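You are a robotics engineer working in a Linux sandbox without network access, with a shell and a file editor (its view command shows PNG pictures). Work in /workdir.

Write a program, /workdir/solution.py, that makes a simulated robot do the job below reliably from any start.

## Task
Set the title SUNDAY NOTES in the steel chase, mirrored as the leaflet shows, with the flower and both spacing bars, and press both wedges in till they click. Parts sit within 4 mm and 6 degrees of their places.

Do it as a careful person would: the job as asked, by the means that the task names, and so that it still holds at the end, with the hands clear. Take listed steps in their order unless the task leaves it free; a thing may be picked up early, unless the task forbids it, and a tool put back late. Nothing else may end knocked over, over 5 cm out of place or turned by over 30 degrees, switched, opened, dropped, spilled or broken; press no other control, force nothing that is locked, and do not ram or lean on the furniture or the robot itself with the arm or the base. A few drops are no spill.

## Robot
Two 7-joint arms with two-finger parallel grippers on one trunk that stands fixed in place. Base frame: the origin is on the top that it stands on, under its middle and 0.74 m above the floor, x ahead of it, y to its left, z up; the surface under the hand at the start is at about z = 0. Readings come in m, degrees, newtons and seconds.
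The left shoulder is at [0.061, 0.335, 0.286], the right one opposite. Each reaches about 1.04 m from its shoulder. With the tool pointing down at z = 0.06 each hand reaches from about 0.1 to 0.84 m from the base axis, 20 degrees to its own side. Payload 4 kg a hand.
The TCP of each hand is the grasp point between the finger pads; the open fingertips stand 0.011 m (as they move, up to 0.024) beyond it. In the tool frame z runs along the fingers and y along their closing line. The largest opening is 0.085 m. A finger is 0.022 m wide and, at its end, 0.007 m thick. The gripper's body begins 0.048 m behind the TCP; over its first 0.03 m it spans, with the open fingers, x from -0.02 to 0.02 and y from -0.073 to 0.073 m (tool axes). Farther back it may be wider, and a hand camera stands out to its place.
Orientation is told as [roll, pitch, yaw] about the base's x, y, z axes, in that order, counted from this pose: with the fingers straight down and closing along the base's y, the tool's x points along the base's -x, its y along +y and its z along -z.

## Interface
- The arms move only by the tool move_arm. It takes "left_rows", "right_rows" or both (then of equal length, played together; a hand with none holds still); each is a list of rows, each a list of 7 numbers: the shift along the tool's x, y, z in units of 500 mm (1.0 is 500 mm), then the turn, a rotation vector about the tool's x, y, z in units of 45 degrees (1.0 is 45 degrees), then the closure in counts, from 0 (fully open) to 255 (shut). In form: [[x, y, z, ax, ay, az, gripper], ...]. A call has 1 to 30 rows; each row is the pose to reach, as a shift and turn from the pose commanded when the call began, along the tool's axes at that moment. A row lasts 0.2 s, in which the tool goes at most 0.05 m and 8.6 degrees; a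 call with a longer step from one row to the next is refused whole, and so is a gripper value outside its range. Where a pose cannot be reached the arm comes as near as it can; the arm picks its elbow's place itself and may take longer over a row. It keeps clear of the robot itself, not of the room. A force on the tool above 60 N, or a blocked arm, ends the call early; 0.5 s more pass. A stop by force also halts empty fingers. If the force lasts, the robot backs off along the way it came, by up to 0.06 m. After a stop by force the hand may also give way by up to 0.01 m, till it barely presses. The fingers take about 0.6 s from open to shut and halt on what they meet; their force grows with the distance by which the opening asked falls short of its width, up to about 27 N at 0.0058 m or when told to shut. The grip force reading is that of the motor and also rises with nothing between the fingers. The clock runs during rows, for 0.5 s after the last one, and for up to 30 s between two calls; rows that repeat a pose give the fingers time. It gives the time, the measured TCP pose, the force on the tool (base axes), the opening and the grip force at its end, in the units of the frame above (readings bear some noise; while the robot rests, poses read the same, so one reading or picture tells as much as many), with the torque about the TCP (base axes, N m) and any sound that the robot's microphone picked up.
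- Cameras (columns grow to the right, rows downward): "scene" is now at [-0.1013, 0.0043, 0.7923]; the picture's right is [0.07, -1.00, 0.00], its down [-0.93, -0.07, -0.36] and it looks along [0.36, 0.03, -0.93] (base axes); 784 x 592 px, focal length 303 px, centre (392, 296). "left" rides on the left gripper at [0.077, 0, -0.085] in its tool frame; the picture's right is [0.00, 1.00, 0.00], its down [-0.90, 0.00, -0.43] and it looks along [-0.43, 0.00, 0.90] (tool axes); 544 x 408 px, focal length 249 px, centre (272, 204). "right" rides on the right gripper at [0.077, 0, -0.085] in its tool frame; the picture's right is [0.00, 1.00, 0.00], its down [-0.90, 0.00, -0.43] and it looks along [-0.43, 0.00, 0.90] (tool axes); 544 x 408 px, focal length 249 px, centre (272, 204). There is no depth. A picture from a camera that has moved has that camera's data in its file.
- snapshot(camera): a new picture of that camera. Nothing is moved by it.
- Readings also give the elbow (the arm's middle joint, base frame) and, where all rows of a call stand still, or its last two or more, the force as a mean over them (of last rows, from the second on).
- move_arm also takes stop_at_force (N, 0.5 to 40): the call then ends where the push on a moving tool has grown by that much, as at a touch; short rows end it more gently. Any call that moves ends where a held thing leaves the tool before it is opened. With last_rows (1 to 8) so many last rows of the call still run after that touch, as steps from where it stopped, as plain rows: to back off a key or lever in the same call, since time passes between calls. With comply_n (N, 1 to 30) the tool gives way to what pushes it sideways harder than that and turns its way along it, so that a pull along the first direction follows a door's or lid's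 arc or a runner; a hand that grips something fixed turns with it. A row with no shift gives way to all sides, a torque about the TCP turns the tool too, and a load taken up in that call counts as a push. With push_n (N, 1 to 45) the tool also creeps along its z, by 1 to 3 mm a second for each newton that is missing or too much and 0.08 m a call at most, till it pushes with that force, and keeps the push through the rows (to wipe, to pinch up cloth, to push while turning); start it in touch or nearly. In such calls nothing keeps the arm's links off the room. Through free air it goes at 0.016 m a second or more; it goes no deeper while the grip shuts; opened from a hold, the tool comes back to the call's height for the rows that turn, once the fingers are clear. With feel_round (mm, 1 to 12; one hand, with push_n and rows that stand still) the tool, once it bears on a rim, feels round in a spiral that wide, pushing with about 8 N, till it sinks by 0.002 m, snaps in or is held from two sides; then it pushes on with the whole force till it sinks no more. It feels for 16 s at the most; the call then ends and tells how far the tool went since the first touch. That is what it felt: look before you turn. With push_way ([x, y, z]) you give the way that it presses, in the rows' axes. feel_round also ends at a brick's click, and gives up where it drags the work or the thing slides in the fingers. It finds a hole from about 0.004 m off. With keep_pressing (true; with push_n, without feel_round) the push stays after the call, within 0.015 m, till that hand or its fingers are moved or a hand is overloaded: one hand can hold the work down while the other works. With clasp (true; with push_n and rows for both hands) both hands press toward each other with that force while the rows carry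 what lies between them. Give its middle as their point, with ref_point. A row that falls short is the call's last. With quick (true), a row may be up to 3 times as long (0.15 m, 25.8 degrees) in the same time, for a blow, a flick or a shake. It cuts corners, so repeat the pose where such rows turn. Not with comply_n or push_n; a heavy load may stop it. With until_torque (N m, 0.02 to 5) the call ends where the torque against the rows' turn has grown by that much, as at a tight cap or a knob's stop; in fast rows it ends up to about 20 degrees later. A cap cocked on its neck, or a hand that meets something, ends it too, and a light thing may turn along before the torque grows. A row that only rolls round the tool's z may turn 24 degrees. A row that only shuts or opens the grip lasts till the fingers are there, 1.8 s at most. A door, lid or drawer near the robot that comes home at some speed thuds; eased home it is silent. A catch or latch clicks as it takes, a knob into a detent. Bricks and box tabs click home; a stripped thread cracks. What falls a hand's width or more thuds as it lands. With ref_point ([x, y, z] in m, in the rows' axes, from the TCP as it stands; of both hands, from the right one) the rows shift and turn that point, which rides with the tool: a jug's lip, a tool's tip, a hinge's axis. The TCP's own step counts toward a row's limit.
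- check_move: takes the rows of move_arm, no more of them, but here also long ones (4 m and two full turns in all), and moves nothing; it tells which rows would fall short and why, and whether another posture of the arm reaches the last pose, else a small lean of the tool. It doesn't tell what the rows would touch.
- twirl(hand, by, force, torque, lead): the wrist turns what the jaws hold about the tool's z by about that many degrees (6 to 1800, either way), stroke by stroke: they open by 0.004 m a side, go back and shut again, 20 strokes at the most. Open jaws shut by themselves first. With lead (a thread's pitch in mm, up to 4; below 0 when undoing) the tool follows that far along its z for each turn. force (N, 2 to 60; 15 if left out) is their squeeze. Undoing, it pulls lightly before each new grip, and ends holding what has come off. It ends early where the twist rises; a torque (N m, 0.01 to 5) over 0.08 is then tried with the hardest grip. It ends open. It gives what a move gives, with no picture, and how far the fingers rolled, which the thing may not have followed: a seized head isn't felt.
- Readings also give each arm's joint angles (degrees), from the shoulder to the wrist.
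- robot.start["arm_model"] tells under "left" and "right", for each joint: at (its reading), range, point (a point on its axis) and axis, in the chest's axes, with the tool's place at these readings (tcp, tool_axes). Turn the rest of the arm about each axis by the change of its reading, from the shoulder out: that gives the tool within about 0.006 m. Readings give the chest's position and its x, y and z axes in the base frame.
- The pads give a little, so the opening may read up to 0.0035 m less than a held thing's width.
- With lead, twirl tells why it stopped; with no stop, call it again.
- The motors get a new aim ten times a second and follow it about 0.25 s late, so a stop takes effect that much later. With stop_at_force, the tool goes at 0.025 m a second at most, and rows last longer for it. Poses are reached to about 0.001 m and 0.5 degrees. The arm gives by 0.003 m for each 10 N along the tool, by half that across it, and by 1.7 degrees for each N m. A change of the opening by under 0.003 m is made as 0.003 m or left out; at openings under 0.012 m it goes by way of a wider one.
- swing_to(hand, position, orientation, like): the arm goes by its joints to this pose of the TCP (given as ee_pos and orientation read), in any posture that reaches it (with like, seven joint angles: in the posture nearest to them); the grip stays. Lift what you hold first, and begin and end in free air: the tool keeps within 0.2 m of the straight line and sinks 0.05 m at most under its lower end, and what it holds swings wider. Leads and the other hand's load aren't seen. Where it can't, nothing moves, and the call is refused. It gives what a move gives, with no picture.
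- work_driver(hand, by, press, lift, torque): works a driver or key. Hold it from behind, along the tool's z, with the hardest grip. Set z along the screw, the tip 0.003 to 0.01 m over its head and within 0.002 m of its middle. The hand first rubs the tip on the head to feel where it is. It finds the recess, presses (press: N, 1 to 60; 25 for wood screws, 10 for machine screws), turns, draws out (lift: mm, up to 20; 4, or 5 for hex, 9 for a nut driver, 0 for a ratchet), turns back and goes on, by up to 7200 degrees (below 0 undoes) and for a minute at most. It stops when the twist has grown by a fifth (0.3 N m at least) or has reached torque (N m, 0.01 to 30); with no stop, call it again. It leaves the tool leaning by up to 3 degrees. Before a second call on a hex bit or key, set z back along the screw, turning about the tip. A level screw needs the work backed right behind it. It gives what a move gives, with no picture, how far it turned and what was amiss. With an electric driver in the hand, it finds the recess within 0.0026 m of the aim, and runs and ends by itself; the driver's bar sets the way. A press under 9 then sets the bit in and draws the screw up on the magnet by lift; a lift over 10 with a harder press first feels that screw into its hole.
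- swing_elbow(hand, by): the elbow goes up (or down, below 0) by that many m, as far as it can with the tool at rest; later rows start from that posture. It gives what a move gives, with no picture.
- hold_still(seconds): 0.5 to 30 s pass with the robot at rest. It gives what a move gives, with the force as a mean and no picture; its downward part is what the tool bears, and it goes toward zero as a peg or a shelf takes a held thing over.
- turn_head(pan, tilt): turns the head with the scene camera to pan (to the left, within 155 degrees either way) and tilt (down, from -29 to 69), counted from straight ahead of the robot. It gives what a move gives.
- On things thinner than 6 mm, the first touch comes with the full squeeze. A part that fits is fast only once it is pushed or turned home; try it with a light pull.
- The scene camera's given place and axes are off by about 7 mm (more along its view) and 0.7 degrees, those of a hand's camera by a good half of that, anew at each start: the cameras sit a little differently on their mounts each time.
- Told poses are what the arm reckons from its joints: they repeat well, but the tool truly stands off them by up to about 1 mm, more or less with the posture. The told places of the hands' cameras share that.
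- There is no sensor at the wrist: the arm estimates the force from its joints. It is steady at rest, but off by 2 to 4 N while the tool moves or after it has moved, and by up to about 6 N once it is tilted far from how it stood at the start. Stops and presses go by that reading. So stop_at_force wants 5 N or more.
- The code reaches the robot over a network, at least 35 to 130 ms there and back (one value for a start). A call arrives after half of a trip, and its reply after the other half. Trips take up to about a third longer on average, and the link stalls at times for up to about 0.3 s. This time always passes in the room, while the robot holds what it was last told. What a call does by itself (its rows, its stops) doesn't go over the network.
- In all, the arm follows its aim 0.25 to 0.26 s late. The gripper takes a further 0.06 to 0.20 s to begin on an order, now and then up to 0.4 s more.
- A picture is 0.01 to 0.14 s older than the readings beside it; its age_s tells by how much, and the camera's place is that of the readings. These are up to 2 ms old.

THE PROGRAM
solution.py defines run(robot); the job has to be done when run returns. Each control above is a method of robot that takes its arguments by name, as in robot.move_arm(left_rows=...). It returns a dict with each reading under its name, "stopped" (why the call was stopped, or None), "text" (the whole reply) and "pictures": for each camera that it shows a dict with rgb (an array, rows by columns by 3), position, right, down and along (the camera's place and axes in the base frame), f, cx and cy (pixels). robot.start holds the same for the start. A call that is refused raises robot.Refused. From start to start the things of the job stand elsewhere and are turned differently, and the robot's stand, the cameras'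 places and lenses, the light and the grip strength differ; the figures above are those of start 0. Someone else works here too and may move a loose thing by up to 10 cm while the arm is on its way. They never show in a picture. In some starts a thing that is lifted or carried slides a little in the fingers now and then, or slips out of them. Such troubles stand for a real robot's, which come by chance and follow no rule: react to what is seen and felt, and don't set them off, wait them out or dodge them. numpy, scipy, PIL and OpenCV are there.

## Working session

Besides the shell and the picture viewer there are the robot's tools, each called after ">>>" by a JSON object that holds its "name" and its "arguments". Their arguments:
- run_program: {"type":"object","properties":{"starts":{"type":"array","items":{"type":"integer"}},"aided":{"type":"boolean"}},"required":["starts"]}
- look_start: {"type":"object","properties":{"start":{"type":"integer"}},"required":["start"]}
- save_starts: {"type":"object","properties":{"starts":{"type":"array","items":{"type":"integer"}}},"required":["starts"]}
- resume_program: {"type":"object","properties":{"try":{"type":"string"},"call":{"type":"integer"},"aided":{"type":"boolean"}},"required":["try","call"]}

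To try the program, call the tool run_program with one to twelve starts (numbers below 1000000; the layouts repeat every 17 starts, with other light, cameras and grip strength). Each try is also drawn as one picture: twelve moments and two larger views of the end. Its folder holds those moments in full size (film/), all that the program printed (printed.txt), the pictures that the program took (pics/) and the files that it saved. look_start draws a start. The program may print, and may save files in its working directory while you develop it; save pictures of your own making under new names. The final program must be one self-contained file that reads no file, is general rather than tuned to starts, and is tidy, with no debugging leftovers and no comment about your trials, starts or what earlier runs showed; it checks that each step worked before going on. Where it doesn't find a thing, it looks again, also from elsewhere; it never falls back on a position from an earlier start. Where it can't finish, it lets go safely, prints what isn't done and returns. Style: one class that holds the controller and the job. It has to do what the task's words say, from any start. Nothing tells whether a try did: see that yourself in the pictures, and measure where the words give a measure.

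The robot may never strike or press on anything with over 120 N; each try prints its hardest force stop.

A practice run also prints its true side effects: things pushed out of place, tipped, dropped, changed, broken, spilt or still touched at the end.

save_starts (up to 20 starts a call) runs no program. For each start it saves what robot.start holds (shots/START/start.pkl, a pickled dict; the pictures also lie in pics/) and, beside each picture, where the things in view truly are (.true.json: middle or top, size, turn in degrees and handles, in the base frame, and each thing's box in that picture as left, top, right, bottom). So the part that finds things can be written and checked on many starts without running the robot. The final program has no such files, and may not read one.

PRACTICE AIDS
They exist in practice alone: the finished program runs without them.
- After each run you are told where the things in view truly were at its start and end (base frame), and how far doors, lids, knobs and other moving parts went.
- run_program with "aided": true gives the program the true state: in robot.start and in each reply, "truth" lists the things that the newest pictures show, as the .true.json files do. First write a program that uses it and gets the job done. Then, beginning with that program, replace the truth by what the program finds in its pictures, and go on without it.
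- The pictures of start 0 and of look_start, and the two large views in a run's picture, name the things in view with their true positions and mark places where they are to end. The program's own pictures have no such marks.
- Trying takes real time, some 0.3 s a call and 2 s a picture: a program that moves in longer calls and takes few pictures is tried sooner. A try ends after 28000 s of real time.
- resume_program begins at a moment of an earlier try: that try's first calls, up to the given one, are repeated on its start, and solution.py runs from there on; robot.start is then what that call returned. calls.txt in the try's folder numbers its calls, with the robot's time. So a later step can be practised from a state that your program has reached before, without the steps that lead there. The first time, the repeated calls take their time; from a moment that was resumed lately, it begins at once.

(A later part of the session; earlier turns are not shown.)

```bash
cd /workdir && cat dev/e30.py && cat dev/sum.sh && cat src/a_head.py src/b_geom.py
```

```text
exec(open('/workdir/dev/ed.py').read())
E,F,H='/workdir/src/e_class.py','/workdir/src/f_see.py','/workdir/src/h_job.py'
sub(F,'''            view.tool = view.pose @ inv(CAMERA_MOUNT)
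            self.camera_offsets[camera].append(self.tool(camera)[:3, 3] - view.tool[:3, 3])
            view.tool[:3, 3] += np.mean(self.camera_offsets[camera], 0)
            if camera not in self.mounts:
                self.mounts[camera] = camera_mount(view)[0]
            view.pose = view.tool @ self.mounts[camera]
''','''            if camera not in self.mounts:
                self.mounts[camera] = camera_mount(view)[0]
            view.tool = self.tool(camera)
            view.pose = view.tool @ self.mounts[camera]
''')
sub(E,'''        self.lenses, self.mounts, self.colours, self.camera_offsets = {}, {}, {}, {hand: [] for hand in HANDS}
''','''        self.lenses, self.mounts, self.colours = {}, {}, {}
''')
#!/bin/bash
# compact story of a run: dev/sum.sh runs/NNN_startS [all]
for r in "$@"; do echo "== $r"; grep -E 'TROUBLE|short:|LOADED|taken False|False \[|Error|!' $r/trace.txt | grep -v "heard': 'snap" | sed 's/RuntimeError: //; s/; the comm.*\[/ [/; s/stopped in row [0-9]* //' | cut -c1-${W:-170} | head -${N:-12}; done
"""Sets SUNDAY NOTES in the chase, step by step as the leaflet shows, and locks it with both wedges.

Lengths are in metres, angles in degrees, poses are 4 x 4 matrices in the base frame. The chase's own frame lies on
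the table under its middle: x points away from the red marks, y towards the leaflet. A part that sits in its place has
the same axes as the chase.
"""
from functools import cache, partial
from itertools import chain, islice, product
from types import SimpleNamespace as Record

import cv2
import numpy as np
from numpy.linalg import inv, norm
from scipy.ndimage import map_coordinates
from scipy.spatial.transform import Rotation

HANDS = ('left', 'right')

# The robot.
UPPER_ARM, FOREARM, WRIST_LENGTH, FINGER_LINK, FULL_OPENING = 0.4208, 0.3143, 0.3095, 0.0572, 0.0853
FINGER_WIDTH, ELBOW_RADIUS = 0.022, 0.062
# The elbow picks its own way: it is given this much room, and may stray so far for each degree that a joint turns.
ELBOW_ROOM, ELBOW_DRIFT = 0.02, 0.0005
LIMIT_MARGIN = (8, 4, 8, 6, 8, 3, 9)
FINGERS_DOWN = np.diag([-1.0, 1.0, -1.0, 1.0])
CAMERA_MOUNT = np.array([[0, -0.90279, -0.43009, 0.077], [1, 0, 0, 0], [0, -0.43009, 0.90279, -0.085], [0, 0, 0, 1]])
# Edges of one half of the open gripper that its camera sees (tool frame).
GRIPPER_EDGES = 1e-3 * np.array([
    [(10.79, 42.61, 7.94), (10.79, 48.49, 8.05)], [(-6.43, 42.5, 10), (6.73, 42.5, 10.04)],
    [(-10.03, 42.5, -19.43), (-9.97, 42.5, 6.2)], [(7.89, 55.67, -10.02), (7.98, 55.69, -22.21)],
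    [(11.29, 8.19, -49.4), (11.35, 14.27, -49.43)], [(10.89, 0.62, -51.12), (10.91, 6.58, -49.53)],
    [(14.13, 26, -53.46), (13.63, 31.92, -46.5)], [(8.08, 61.25, -32.36), (8.07, 65.98, -34.09)],
    [(12.05, 74.48, -39.44), (13.47, 72.44, -45.9)]])

# The chase, and the table that it is screwed to (chase frame).
POCKET, OUTSIDE, RIM, FLOOR = (0.0771, 0.05075), (0.0907, 0.0644), 0.016, 0.004
RED_MARKS = (((-0.0883, 0.0225), (-0.0801, 0.0467)), ((-0.0883, -0.0279), (-0.0801, -0.0037)))
TABLE = ((-0.72, -0.37), (0.73, 0.475))
LEAFLET_WIDTH, LEAFLET_LENGTH, LEAFLET_LEAN = 0.422, 0.308, 27

# Colours: mixes of the logarithms of red, green and blue, each relative to the table's colour.
TONES = {'light': (0.3, 0.5, 0.2), 'dark': (-0.3, -0.5, -0.2), 'red': (1, -1, 0), 'wood': (1, 0, -1),
         'blue': (-1, 0, 1), 'navy': (-1.15, -0.25, 0.9), 'paper': (-1.5, 0.5, 2)}

# The parts; '*' is the flower.
ROWS = ('SUNDAY', 'NOTES*')
NAMES = {'*': 'flower', 'bar': 'spacing bar'}
REVERSIBLE = ('O', '*', 'bar', 'wedge', 'block')
WIDTHS = {'S': 19, 'U': 23, 'N': 25, 'D': 22, 'A': 23, 'Y': 23, 'O': 23, 'T': 22, 'E': 20, '*': 26}
HALF_SIZES = {kind: 0.0005 * np.array(size) for kind, size in
              [*((kind, (width, 32, 23)) for kind, width in WIDTHS.items()),
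               ('block', (22.5, 32, 23)), ('bar', (153, 18, 14)), ('wedge', (18, 30, 34)), ('chase', (220, 170, 16))]}
RELIEF, CHAMFER = 0.0022, (0.003, 0.003, 0.008)

# The turns from standing face up to the ways in which a part whose sign does not show may rest.
RESTING_SIDES = {'block': (('y', 90), ('x', 90), ('x', 180)), 'bar': (('x', 0), ('x', 90)),
                 'wedge': (('y', 90), ('x', 90), ('x', 0), ('x', 180))}

# Parts are sought on a chart of the table; they are told apart from so many pixels a metre on.
CHART_CELL, CHART_HEIGHT, LEAST_SCALE, CLOSE_LOOK, ALL_ROUND = 0.002, 0.018, 700, 1050, 10000
LEAST_AREA, FLOWER_AREA = {'block': 2.5e-4, 'wedge': 4e-4, 'bar': 5e-4}, 5.2e-4

# Handling.
BOARD, LOWEST_TIPS, BAR_GRIP = 0.005, 0.0062, 0.007
CARRY_HEIGHT, TIPPING = 0.046, 48
VIAS = ((0, 0, 0), (0, -0.13, 0), (-0.16, -0.04, 0), (0.18, -0.04, 0), (0.11, -0.12, 0), (-0.14, 0.05, 0))
MOST_STEPS, MOST_MISHAPS = 150, 20
PARKED = np.array([0, 5, 0, 62, 0, 110, 0])


# ---------------------------------------------------------------- geometry

def frame(rot=np.eye(3), at=(0.0, 0.0, 0.0)):
    """Poses as 4 x 4 matrices; both arguments may be stacks."""
    pose = np.zeros(np.broadcast_shapes(np.shape(rot)[:-2], np.shape(at)[:-1]) + (4, 4))
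    pose[..., :3, :3], pose[..., :3, 3], pose[..., 3, 3] = rot, at, 1.0
    return pose


def shift(x=0.0, y=0.0, z=0.0):
    return frame(at=(x, y, z))


def nudge(step):
    """The pose given by a shift and a rotation vector."""
    rot = Rotation.from_rotvec(step[..., 3:].reshape(-1, 3)).as_matrix()
    return frame(rot.reshape(step.shape[:-1] + (3, 3)), step[..., :3])


def turn(axis, degrees):
    return nudge(np.multiply.outer(np.radians(degrees), np.eye(6)[3 + 'xyz'.index(axis)]))


def offset(start, end):
    """Shift and rotation vector from one pose to another, in the axes of the first."""
    step = inv(start) @ end
    vector = Rotation.from_matrix(step[..., :3, :3].reshape(-1, 3, 3)).as_rotvec()
    return np.concatenate([step[..., :3, 3], vector.reshape(step.shape[:-2] + (3,))], -1)


def apart(first, second):
    """Distance (m) and angle (degrees) between two poses."""
    step = offset(first, second)
    return norm(step[..., :3], axis=-1), np.degrees(norm(step[..., 3:], axis=-1))


def near(first, second, distance, angle):
    return bool(np.all(np.less(apart(first, second), (distance, angle))))


def yaw_of(pose):
    return np.degrees(np.arctan2(pose[1, 0], pose[0, 0]))


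def mapped(pose, points):
    """Points given in a pose's frame, in the frame around it."""
    return np.asarray(points) @ np.swapaxes(pose[..., :3, :3], -1, -2) + pose[..., None, :3, 3]


def unit(vectors):
    return vectors / np.maximum(norm(vectors, axis=-1, keepdims=True), 1e-12)


def grid(*axes):
    """All combinations of the values along some axes, as rows."""
    return np.stack(np.meshgrid(*axes, indexing='ij'), -1).reshape(-1, len(axes))


def between(start, end, count):
    """`count` even steps from one pose to another (stacks of poses give stacks of steps)."""
    shares = np.arange(1, count + 1)[:, None] / count
    return start[..., None, :, :] @ nudge(offset(start, end)[..., None, :] * shares)


def rod(start, end, radius):
    """A rod as a rounded box: (pose, half sizes, rounding)."""
    start, end = np.asarray(start), np.asarray(end)
    rot = Rotation.align_vectors([end - start], [(0, 0, 1)])[0].as_matrix()
    return frame(rot, (start + end) / 2), (0.0, 0.0, norm(end - start) / 2), radius


def gap(centres, radii, boxes):
    """Least distance between each set of spheres and a list of rounded boxes."""
    least = np.full(centres.shape[:-1], np.inf)
    for pose, half, rounding in boxes:
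        beyond = np.abs((centres - pose[:3, 3]) @ pose[:3, :3]) - half
        distance = norm(np.maximum(beyond, 0), axis=-1) + np.minimum(beyond.max(-1), 0)
        least = np.minimum(least, distance - rounding)
    return (least - radii).min(-1)


# ---------------------------------------------------------------- arm and gripper

def arm_model(start, hand):
    """An arm's joints in the base frame, from what the robot tells of them."""
    told = start['arm_model'][hand]
    chest = frame(Rotation.from_matrix(np.transpose(start['chest axes'])).as_matrix(), start['chest position'])
    axes = unit(np.array(told['axis'])) @ chest[:3, :3].T
    tool = frame(Rotation.from_matrix(np.transpose(told['tool_axes'])).as_matrix(), told['tcp'])
    limits = np.array(told['range']) + np.outer(LIMIT_MARGIN, (1, -1))
    return Record(at=np.array(told['at']), points=mapped(chest, told['point']), axes=axes, tool=chest @ tool,
                  cross=np.cross(np.eye(3), axes[:, None]), limits=limits, side=1 if hand == 'right' else -1)


def forward(arm, joints):
    """Tool poses and the joints' points and axes for (stacks of) joint angles."""
    angle = np.radians(joints - arm.at)[..., None, None]
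    spin = np.eye(3) + np.sin(angle) * arm.cross + (1 - np.cos(angle)) * (arm.cross @ arm.cross)
    links = frame(spin, arm.points - (spin @ arm.points[..., None])[..., 0])
    for joint in range(1, 7):
        links[..., joint, :, :] = links[..., joint - 1, :, :] @ links[..., joint, :, :]
    points = (links[..., :3, :3] @ arm.points[..., None])[..., 0] + links[..., :3, 3]
    return links[..., 6, :, :] @ arm.tool, points, (links[..., :3, :3] @ arm.axes[..., None])[..., 0]


def track(arm, joints, paths):
    """Joint angles along tool paths, moving the joints least as the robot does, and which paths succeed."""
    joints = np.broadcast_to(joints, (len(paths), 7))
    low, high = np.minimum(arm.limits[:, 0], joints - 1), np.maximum(arm.limits[:, 1], joints + 1)
    course, fine = [], np.ones(len(paths), bool)
    for goal in np.swapaxes(paths, 0, 1):
        for _ in range(3):
            tool, points, axes = forward(arm, joints)
            swing = np.cross(tool[:, :3, :3], goal[:, :3, :3], axis=1).sum(2) / 2
            error = np.concatenate([goal[:, :3, 3] - tool[:, :3, 3], swing], 1)
            jacobian = np.concatenate([np.cross(axes, tool[:, None, :3, 3] - points), axes], 2)
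            damped = np.swapaxes(jacobian, 1, 2) @ jacobian + 1e-5 * np.eye(6)
            step = np.degrees(jacobian @ np.linalg.solve(damped, error[..., None]))[..., 0]
            joints = joints + step / np.maximum(1, np.abs(step).max(1, keepdims=True) / 20)
        fine &= (norm(error, axis=1) < 0.003) & ((joints > low) & (joints < high)).all(1)
        course.append(joints)
    return np.stack(course, 1), fine


def zyz(rot):
    """Both sets of z-y-z Euler angles (degrees) of a stack of rotations, along a new last but one axis."""
    angles = np.degrees(np.stack([np.arctan2(rot[..., 1, 2], rot[..., 0, 2]),
                                  np.arccos(np.clip(rot[..., 2, 2], -1, 1)),
                                  np.arctan2(rot[..., 2, 1], -rot[..., 2, 0])], -1))
    return np.stack([angles, (angles * (1, -1, 1) + (360, 180, 360)) % 360 - 180], -2)


def postures(arm, goal):
    """Approximate joint angles for a tool pose, for several places of the elbow."""
    shoulder = arm.points[1]
    span = goal[:3, 3] - WRIST_LENGTH * goal[:3, 2] - shoulder
    length = norm(span)
    if not abs(UPPER_ARM - FOREARM) < length < UPPER_ARM + FOREARM:
        return np.zeros((0, 7))
    along = span / length
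    sideways = unit(np.cross(along, (0, 0, 1)))
    ahead = (UPPER_ARM ** 2 - FOREARM ** 2 + length ** 2) / (2 * length)
    swivel = np.radians(np.arange(-60, 61, 15))[:, None]
    outward = np.cos(swivel) * np.cross(sideways, along) + np.sin(swivel) * sideways
    elbow = ahead * along + np.sqrt(UPPER_ARM ** 2 - ahead ** 2) * outward
    upper, lower = unit(elbow), unit(span - elbow)
    hinge = unit(np.cross(upper, lower))
    first = zyz(np.stack([np.cross(hinge, upper), hinge, upper], -1))
    last = zyz(np.stack([np.cross(hinge, lower), hinge, lower], -2) @ goal[:3, :3] * (-1, -1, 1))
    bend = np.degrees(np.arccos(upper[0] @ lower[0]))
    joints = np.array([[*a, bend, *b] for i in range(len(swivel)) for a in first[i] for b in last[i]])
    joints[:, ::2] *= arm.side * np.array([1, -1, -1, -1])
    inside = ((joints > arm.limits[:, 0] + 2) & (joints < arm.limits[:, 1] - 2)).all(1)
    return joints[inside & (np.abs(joints[:, 2]) < 120)]


def arm_spheres(arm, joints):
    """Centres and radii of spheres that cover the outer upper arm and the forearm."""
    points = forward(arm, joints)[1][..., (1, 3, 5), :]
    weights = [(1 - t, t, 0) for t in (0.5, 0.67, 0.83)] + [(0, 1 - t, t) for t in np.linspace(0, 1, 6)]
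    return np.array(weights) @ points, np.array([0.052] * 3 + [ELBOW_RADIUS] + [0.052] * 5)


def tip_reach(opening):
    """How far the fingertips stand beyond the TCP; they travel on an arc."""
    return 0.0241 - FINGER_LINK + np.sqrt(FINGER_LINK ** 2 - ((opening - 0.012) / 2) ** 2)


def shape_of(opening, load=None):
    """Spheres (tool frame) that cover fingers, gripper, camera and wrist, and points on what the hand holds."""
    opening = load.width if load else max(opening, 0.012)
    tip, pad = tip_reach(opening), opening / 2
    half = [(x, pad + y, tip, 0) for x in (-0.011, 0, 0.011) for y in (0, 0.007)]
    half += [(x, pad + 0.0065, tip - z, 0.0065) for x in (-0.0055, 0.0055) for z in (0.012, 0.024, 0.036)]
    half += [(0, pad + 0.018, tip - 0.052, 0.017), (0, 0.053, -0.058, 0.021), (0, 0.02, -0.066, 0.022),
             (-0.038, 0.014, -0.09, 0.018), (-0.038, 0.014, -0.115, 0.018), (0.058, 0.025, -0.155, 0.026),
             (0.08, 0.008, -0.097, 0.024)]
    spheres = half + [(x, -y, z, r) for x, y, z, r in half] + [(0.045, 0, -0.105, 0.022)]
    spheres += [(0, 0, -z, 0.043) for z in (0.1, 0.14, 0.18, 0.22)] + [(0, 0, -0.265, 0.05)]
    spheres += [(*point, 0) for point in corners_of(load.kind, load.pose)] if load else []
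    return Record(centres=np.array(spheres)[:, :3], radii=np.array(spheres)[:, 3], loaded=bool(load))


def raised(tools, shape, height=CARRY_HEIGHT):
    """Tool poses, lifted if need be till hand and load are above a height."""
    lowest = (mapped(tools, shape.centres)[..., 2] - shape.radii).min(-1)
    return frame(at=np.multiply.outer(np.maximum(0, height - lowest), (0, 0, 1))) @ tools


def gripper_boxes(tool, opening):
    """What of the gripper may hide things from its camera."""
    tip, pad = tip_reach(max(opening, 0.012)), opening / 2
    boxes = [((0, 0, -0.065), (0.02, 0.075, 0.018))]
    for side in (-1, 1):
        boxes += [((0, side * (pad + 0.0075), tip - 0.019), (0.012, 0.0075, 0.02)),
                  ((0, side * (pad / 2 + 0.034), (tip - 0.085) / 2), (0.02, 0.036 - pad / 3, (tip + 0.013) / 2))]
    return [(tool @ shift(*middle), half, 0) for middle, half in boxes]


def other(hand):
    return HANDS[hand == 'left']


def effort(first, second):
    """How long the way between postures is, with 1 for a quarter turn of the shoulder."""
    return norm((first - second) * (1, 1, 1, 1, 1, 1, 0.5), axis=-1) / 90


def strain(arm, joints):
    """How awkward postures are: near the joints' ends, or with the arm twisted."""
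    room = np.minimum(joints - arm.limits[:, 0], arm.limits[:, 1] - joints).min(-1)
    return np.maximum(0, 1 - room / 20) + (joints[..., 2] / 90) ** 2 + (joints[..., 4] / 120) ** 2
```

```bash
cd /workdir && cat src/e_class.py
```

```text
# ---------------------------------------------------------------- controller and job

class Typesetter:
    """The controller of both arms, and the job.

    One arm works at a time while the other is parked. `parts` lists the loose parts as last seen, and `seated` counts
    the slots that are filled. A step that goes wrong raises a RuntimeError, and the work goes on from what is seen.
    """

    def __init__(self, robot):
        self.robot, self.state = robot, robot.start
        self.arms = {hand: arm_model(robot.start, hand) for hand in HANDS}
        self.aim = {hand: self.tool(hand) for hand in HANDS}
        self.opening = {hand: self.state[hand + '_grip_width'] for hand in HANDS}
        self.load = dict.fromkeys(HANDS)
        self.busy, self.resting = set(HANDS), {hand: self.joints(hand) for hand in HANDS}
        self.lenses, self.mounts, self.colours = {}, {}, {}
        self.chase = self.scene_chase = self.leaflet = self.overview = None
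        self.chases, self.parts, self.failed, self.astray, self.redone = {}, [], [], [], []
        self.seated = self.detours = self.mishaps = 0
        self.in_doubt = self.clicked = self.out_of_reach = False

    # ------------------------------------------------------------ controls

    def call(self, name, **arguments):
        """Runs a control and keeps its readings. Returns why it ended early, or None."""
        reply = getattr(self.robot, name)(**arguments)
        self.state = {**self.state, **reply}
        self.clicked |= any(sound in str(reply.get('heard')) for sound in ('snap', 'click'))
        self.out_of_reach = any('out of reach' in key for key in reply)
        return reply['stopped']

    def tool(self, hand):
        rot = Rotation.from_euler('xyz', self.state[hand + '_orientation'], degrees=True).as_matrix()
        return frame(rot, self.state[hand + '_ee_pos']) @ FINGERS_DOWN

    def joints(self, hand):
        return np.array(self.state[hand + '_joint angles'])

    def rows(self, hand, poses):
        """The rows of move_arm that lead through some poses, with the present opening."""
        steps = offset(self.aim[hand], np.array(poses))
        for before, spin in zip(steps[:, 3:], steps[1:, 3:]):
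            spin[:] = min(spin, spin - 2 * np.pi * unit(spin), key=lambda vector: norm(vector - before))
        steps /= [0.5] * 3 + [np.pi / 4] * 3
        closure = int(round(255 * np.clip(1 - self.opening[hand] / FULL_OPENING, 0, 1)))
        return {hand + '_rows': [[*map(float, step), closure] for step in steps]}

    def move(self, hand, corners, step=0.04, **options):
        """Moves the tool straight from pose to pose. Returns why it did not get there, or None.

        Rows count from the commanded pose, which is kept as the aim: a tool that touches something stands off it.
        """
        poses = [self.aim[hand]]
        for corner in corners:
            distance, angle = apart(poses[-1], corner)
            poses.extend(between(poses[-1], corner, int(np.ceil(max(distance / step, angle / 7.5, 1e-3)))))
        poses = poses[1:]
        while poses:
            count = self.safe_rows(hand, poses[:20])
            if not count:
                return 'the elbow has no room'
            batch, poses = poses[:count], poses[count:]
            stopped = self.call('move_arm', **self.rows(hand, batch), **options)
            reached = near(batch[-1], self.tool(hand), 0.005, 3)
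            touching = 'stop_at_force' in options or norm(self.state[hand + '_force']) > 8
            if stopped or self.out_of_reach or not (reached or touching):
                self.aim[hand] = self.tool(hand)
            else:
                self.aim[hand] = batch[-1] if touching else between(batch[-1], self.tool(hand), 5)[0]
            if stopped or not reached:
                return stopped or 'the arm fell short'
        return None

    def safe_rows(self, hand, poses):
        """How many of some poses the arm may go through before its elbow has to be checked again."""
        course = track(self.arms[hand], self.joints(hand), np.array([[self.aim[hand], *poses]]))[0][0]
        rooms = self.elbow_gap(hand, course)
        drifts = ELBOW_DRIFT * np.abs(np.diff(course, axis=0)).max(1).cumsum()
        return max(int(rooms[1] > min(0, rooms[0] - 0.0005)), np.argmin([*(rooms[1:] > drifts), False]))

    def go(self, hand, corners, **options):
        """A move that has to arrive."""
        stopped = self.move(hand, corners, **options)
        if stopped:
            raise RuntimeError(stopped)

    def set_opening(self, hand, opening):
        if abs(opening - self.opening[hand]) > 0.001:
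            self.opening[hand] = opening
            self.call('move_arm', **self.rows(hand, [self.aim[hand]] * 2))

    def swing(self, hand, stops):
        """Goes by the joints through some postures, in short pieces so that the way is known."""
        for stop in stops:
            start = self.joints(hand)
            pieces = int(np.abs(stop - start)[:6].max() // 50) + 1
            for joints in np.linspace(start, stop, pieces + 1)[1:]:
                pose = forward(self.arms[hand], joints)[0]
                angles = Rotation.from_matrix((pose @ FINGERS_DOWN)[:3, :3]).as_euler('xyz', degrees=True)
                stopped = self.call('swing_to', hand=hand, position=pose[:3, 3].tolist(),
                                    orientation=angles.tolist(), like=joints.tolist())
                self.aim[hand] = self.tool(hand)
                if stopped or np.abs(self.joints(hand) - joints).max() > 20:
                    raise RuntimeError(stopped or 'the arm took another posture')

    # ------------------------------------------------------------ free space

    def arm_boxes(self, hand, margin=0.0):
        """An arm as it stands while it is not at work."""
        tool, points, _ = forward(self.arms[hand], self.resting[hand])
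        return [rod(points[1], points[3], 0.055 + margin), rod(points[3], points[5], 0.05 + margin),
                rod(points[5], mapped(tool, [(0, 0, -0.16)])[0], 0.045 + margin),
                (tool @ shift(0.02, 0, -0.075), (0.075, 0.075, 0.095), margin)]

    def trunk_boxes(self, margin=0.0):
        columns = [rod(arm.points[1] * (1, 1, 0), arm.points[1], 0.05 + margin) for arm in self.arms.values()]
        foot = [(pose, (0.0475, 0.0127, 0.05), 0) for pose in turn('z', np.arange(0, 180, 30))]
        return [*columns, *foot, (shift(z=0.09), (0.07, 0.02, 0.01), 0.012),
                rod((0, 0, 0.05), (-0.15, 0, 0.75), 0.02), (shift(-0.13, 0, 0.8), (0.03, 0.03, 0.03), 0.05)]

    def room_boxes(self):
        """The walls behind and left of the table, and the leaflet with its stand."""
        if self.chase is None:
            return []
        boxes = [(self.chase @ shift(y=TABLE[1][1] + 0.5), (3, 0.5, 3), 0.02),
                 (self.chase @ shift(x=TABLE[0][0] - 0.55), (0.5, 3, 3), 0.02)]
        if self.leaflet is not None:
            sheet = self.leaflet @ turn('x', 90 - LEAFLET_LEAN) @ shift(0, LEAFLET_LENGTH / 2, -0.002)
            boxes += [(sheet, (LEAFLET_WIDTH / 2, LEAFLET_LENGTH / 2, 0.002), 0.008),
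                      (self.leaflet @ shift(0, 0.15, 0.11), (LEAFLET_WIDTH / 2, 0.04, 0.11), 0.008)]
        return boxes

    def tall_boxes(self, hand):
        return [*self.trunk_boxes(0.011), *self.room_boxes(), *self.arm_boxes(other(hand), 0.02)]

    def part_boxes(self, skip=None):
        return boxes_of(part for part in [*self.parts, *self.seated_parts()] if part is not skip)

    def rim_boxes(self):
        middle, half = np.add(OUTSIDE, POCKET) / 2, np.subtract(OUTSIDE, POCKET) / 2
        boxes = [(shift(side * middle[0], 0, RIM / 2), (half[0], OUTSIDE[1], RIM / 2)) for side in (-1, 1)]
        boxes += [(shift(0, side * middle[1], RIM / 2), (OUTSIDE[0], half[1], RIM / 2)) for side in (-1, 1)]
        boxes += [(shift(side * (OUTSIDE[0] + 0.01), 0, 0.004), (0.01, 0.01, 0.004)) for side in (-1, 1)]
        return [(self.chase @ pose, half, 0) for pose, half in boxes]

    def shape(self, hand):
        """The hand as it is now, with what it holds."""
        return shape_of(self.opening[hand], self.load[hand])

    def hand_gap(self, hand, tools, shape, skip=None):
        """The room around a hand of some shape at some poses, not counting the part `skip`."""
        centres = mapped(tools, shape.centres)
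        boxes = [*self.tall_boxes(hand), *self.rim_boxes(), *self.part_boxes(skip)]
        return np.minimum(gap(centres, shape.radii, boxes), (centres[..., 2] - shape.radii).min(-1) - BOARD)

    def way_gap(self, hand, tools, shape, skip=None):
        """The least room for a hand along a way; a load also has to stay over the table."""
        room = self.hand_gap(hand, tools, shape, skip).min()
        if shape.loaded:
            places = (inv(self.chase) @ tools)[..., :2, 3]
            room = min(room, (places - TABLE[0]).min(), (TABLE[1] - places).min())
        return room

    def arm_gap(self, hand, joints):
        return gap(*arm_spheres(self.arms[hand], joints), self.tall_boxes(hand))

    def elbow_gap(self, hand, joints):
        return gap(forward(self.arms[hand], joints)[1][..., 3:4, :], ELBOW_RADIUS, self.room_boxes())

    def free_postures(self, hand, pose):
        """The postures for a tool pose in which the arm touches nothing."""
        joints = postures(self.arms[hand], pose)
        joints = joints[self.arm_gap(hand, joints) > 0.005] if len(joints) else joints
        return joints[self.elbow_gap(hand, joints) > ELBOW_ROOM] if len(joints) else joints

    # ------------------------------------------------------------ ways through the air

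    def sweeps(self, hand, start, goal, shape):
        """Tool paths from pose to pose, as corners, the best first. A load stays low, and beside the work if it can."""
        first, last = raised(start, shape), raised(goal, shape)
        quaternion = Rotation.from_matrix(last[:3, :3] @ first[:3, :3].T).as_quat(canonical=True)
        short = np.degrees(2 * np.arctan2(quaternion[2], quaternion[3]))
        middle, shoulder = (first[:3, 3] + last[:3, 3]) / 2, self.arms[hand].points[1]
        outward = unit((middle - shoulder) * (1, 1, 0) + (0.05, 0, 0))
        vias = [middle, shoulder + 0.45 * outward, *mapped(self.chase, VIAS)]
        work = [(pose, half + (0, 0, 1), 0) for pose, half, _ in boxes_of(self.seated_parts())]
        paths, costs = [], []
        for yaw, via, rise, steady in product((short, short - np.copysign(360, short)), vias, (0, 0.04, 0.15), (1, 0)):
            shares = np.linspace(0, 1, 7) if steady else np.clip(np.linspace(-0.25, 1.25, 7), 0, 1)
            turns = turn('z', yaw * shares) @ first @ nudge(np.outer(shares, offset(first, turn('z', -yaw) @ last)))
            ends, via = (first[:3, 3], last[:3, 3]), np.array([*via[:2], middle[2]])
            places = [*np.linspace(ends[0], via, 3, endpoint=False), *np.linspace(via, ends[1], 4)] if steady \
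                else [ends[0], *[via] * 5, ends[1]]
            corners = raised(frame(turns[:, :3, :3], places), shape, CARRY_HEIGHT + rise)
            paths.append([start, *corners, goal])
            lengths, legs = norm(np.subtract(ends, via), axis=1), np.linspace(ends, [via] * 2, 20)[..., None, :]
            risk = shape.loaded and 6 * rise + 0.08 * (gap(via[None], 0, [(self.chase, (*OUTSIDE, 1), 0)]) < 0.02) \
                + 4 * (gap(legs, 0, work) < 0.012).mean(0) @ lengths
            costs.append(lengths.sum() + abs(yaw) / 900 + 0.05 * (not steady) + 2 * rise + risk)
        return np.array(paths)[np.argsort(costs)]

    def routes(self, hand, joints, corners, shape, skip=None):
        """Clear tool paths from the first of some poses to the second, from where the arm can go on through the rest.

        Yields the corners of each whole path, and the posture at its end.
        """
        paths = self.sweeps(hand, *corners[:2], shape)
        paths = np.concatenate([paths, np.tile(np.reshape(corners[2:], (-1, 4, 4)), (len(paths), 1, 1, 1))], 1)
        for batch in (paths[:6], paths[6:]):
            tools = between(batch[:, :-1], batch[:, 1:], 4).reshape(len(batch), -1, 4, 4)
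            courses, fine = track(self.arms[hand], joints, tools)
            rooms = np.minimum(ELBOW_ROOM, self.elbow_gap(hand, joints) + np.linspace(-0.003, 0.02, tools.shape[1]))
            for index in np.flatnonzero(fine & (self.elbow_gap(hand, courses) > rooms).all(1)):
                if self.arm_gap(hand, courses[index, 4:]).min() > 0 \
                        and self.way_gap(hand, tools[index, 4:28], shape, skip) > 0.002 \
                        and self.way_gap(hand, tools[index, 28:32], shape, skip) > 0:
                    yield batch[index], courses[index, -1]

    def possible(self, hand, corners):
        """Whether the robot itself finds that it can go through some poses, the first being where it is."""
        poses = between(corners[:-1], corners[1:], min(3, 30 // (len(corners) - 1))).reshape(-1, 4, 4)
        return hand + ' hand would fall short' not in self.robot.check_move(**self.rows(hand, poses))

    def sweep_to(self, hand, goal, onward=(), suits=None):
        """Goes to a pose along a tool path. Tells if it could."""
        routes = self.routes(hand, self.joints(hand), [self.aim[hand], goal, *onward], self.shape(hand))
        for corners, joints in islice(routes, 4):
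            if (suits is None or suits(joints)) and self.possible(hand, corners):
                self.go(hand, corners[1:9], step=0.03 if self.load[hand] else 0.04)
                return True
        return False

    def joint_way(self, hand, start, ends):
        """Postures that lead clear of everything from one posture to one of some others, or None.

        Two trees of ways, one from the start and one from the ends, grow towards random postures till they meet.
        """
        arm, shape, chance = self.arms[hand], self.shape(hand), np.random.default_rng(self.mishaps)
        arm_room = min(0, self.arm_gap(hand, start) - 0.003)
        hand_room = min(0.004, self.way_gap(hand, forward(arm, start)[0], shape) - 0.002)

        def clear(first, second):
            joints = np.linspace(first, second, int(np.abs(first - second).max() // 3) + 3)[1:]
            return self.arm_gap(hand, joints).min() > arm_room \
                and self.way_gap(hand, forward(arm, joints)[0], shape) > hand_room

        def grow(tree, goal):
            nearest = sorted(tree, key=lambda way: effort(way[-1], goal))
            for way, share in [*product(nearest[:3], [1]), *product(nearest[:1], (0.5, 0.25, 0.1))]:
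                stop = way[-1] + share * (goal - way[-1])
                if clear(way[-1], stop):
                    tree.append([*way, stop])
                    return share == 1
            return False

        def shortened(first, stops):
            index = next((index for index in range(len(stops) - 1, 0, -1) if clear(first, stops[index])), 0)
            return stops and [stops[index], *shortened(stops[index], stops[index + 1:])]

        for end in ends:
            if clear(start, end):
                return [end]
        outward, inward = [[start]], [[end] for end in ends]
        for attempt in range(200 if len(ends) else 0):
            blend = (chance.dirichlet((1, 1, 1), 7).T * (start, ends[attempt % len(ends)], PARKED)).sum(0)
            middle = outward[chance.integers(len(outward))][-1] if attempt % 2 else blend
            via = np.clip(chance.normal(middle, min(5 + attempt / 2, 40)), *arm.limits.T)
            grow(outward, via)
            grow(inward, via)
            if grow(inward, outward[-1][-1]):
                return shortened(start, [*outward[-1][1:], *inward[-1][-2::-1]])
        return None

    def swing_to_any(self, hand, ends):
        """Lifts the hand and goes by the joints to one of some postures. Tells if it could."""
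        for height in (0.14, CARRY_HEIGHT + 0.02, CARRY_HEIGHT):
            lift = between(self.aim[hand], raised(self.aim[hand], self.shape(hand), height), 4)
            course, fine = track(self.arms[hand], self.joints(hand), lift[None])
            if fine[0] and self.way_gap(hand, lift[1:], self.shape(hand)) > 0.004:
                break
        stops = self.joint_way(hand, course[0, -1], ends)
        if stops:
            if apart(self.aim[hand], lift[-1])[0] > 0.002:
                self.move(hand, lift[-1:])
            self.swing(hand, stops)
        return bool(stops)

    def swing_over(self, hand, goal, onward=(), suits=None):
        """Goes by the joints to above a pose, and then down to it. Tells if it could."""
        arm = self.arms[hand]
        for height in (0.12, CARRY_HEIGHT):
            top = raised(goal, self.shape(hand), height)
            seeds = self.free_postures(hand, top)
            if not len(seeds) or self.way_gap(hand, between(goal, top, 4), self.shape(hand)) < 0:
                continue
            corners = np.array([top, top, goal, *onward])
            tools = between(corners[:-1], corners[1:], 4).reshape(-1, 4, 4)
            courses, fine = track(arm, seeds, np.tile(tools, (len(seeds), 1, 1, 1)))
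            fine &= (self.arm_gap(hand, courses).min(1) > 0) & (self.elbow_gap(hand, courses).min(1) > ELBOW_ROOM)
            courses = courses[fine]
            order = np.argsort(effort(self.joints(hand), courses[:, 3]) + strain(arm, courses[:, 3]))
            ends = (course[3] for course in courses[order[:8]] if suits is None or suits(course[-1]))
            if self.swing_to_any(hand, list(islice(ends, 3))):
                if not self.possible(hand, corners[1:]):
                    return False
                self.go(hand, [goal])
                return True
        return False

    def travel(self, hand, goal, onward=(), suits=None):
        """Brings the tool to a pose from which it can go on through some more, into a posture that suits."""
        self.park(other(hand))
        self.busy.add(hand)
        return self.sweep_to(hand, goal, onward, suits) or self.swing_over(hand, goal, onward, suits)

    def park(self, hand):
        """Folds an arm up high over its own shoulder, well to its own side if there is room."""
        if hand in self.busy:
            arm, roll = self.arms[hand], np.clip(self.joints(hand)[6], -120, 120)
            ends = [PARKED + (inward, 0, 0, 0, 0, 0, roll) for inward in (-15, 0, 15, 30)]
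            ends = [end for end in ends if self.arm_gap(hand, end) > 0
                    and self.hand_gap(hand, forward(arm, end)[0], self.shape(hand)) > 0.004]
            yaw = yaw_of(self.aim[hand] @ FINGERS_DOWN)
            middle = shift(0.4, arm.points[1, 1] / 2, 0.2) @ turn('z', yaw) @ FINGERS_DOWN
            if not (self.swing_to_any(hand, ends) or self.sweep_to(hand, middle) and self.swing_to_any(hand, ends)):
                raise RuntimeError(f'the {hand} arm has no clear way up')
            if self.joints(hand)[0] > ends[0][0] + 20:
                self.swing_to_any(hand, ends[:1])
            self.busy.discard(hand)
            self.resting[hand] = self.joints(hand)
```

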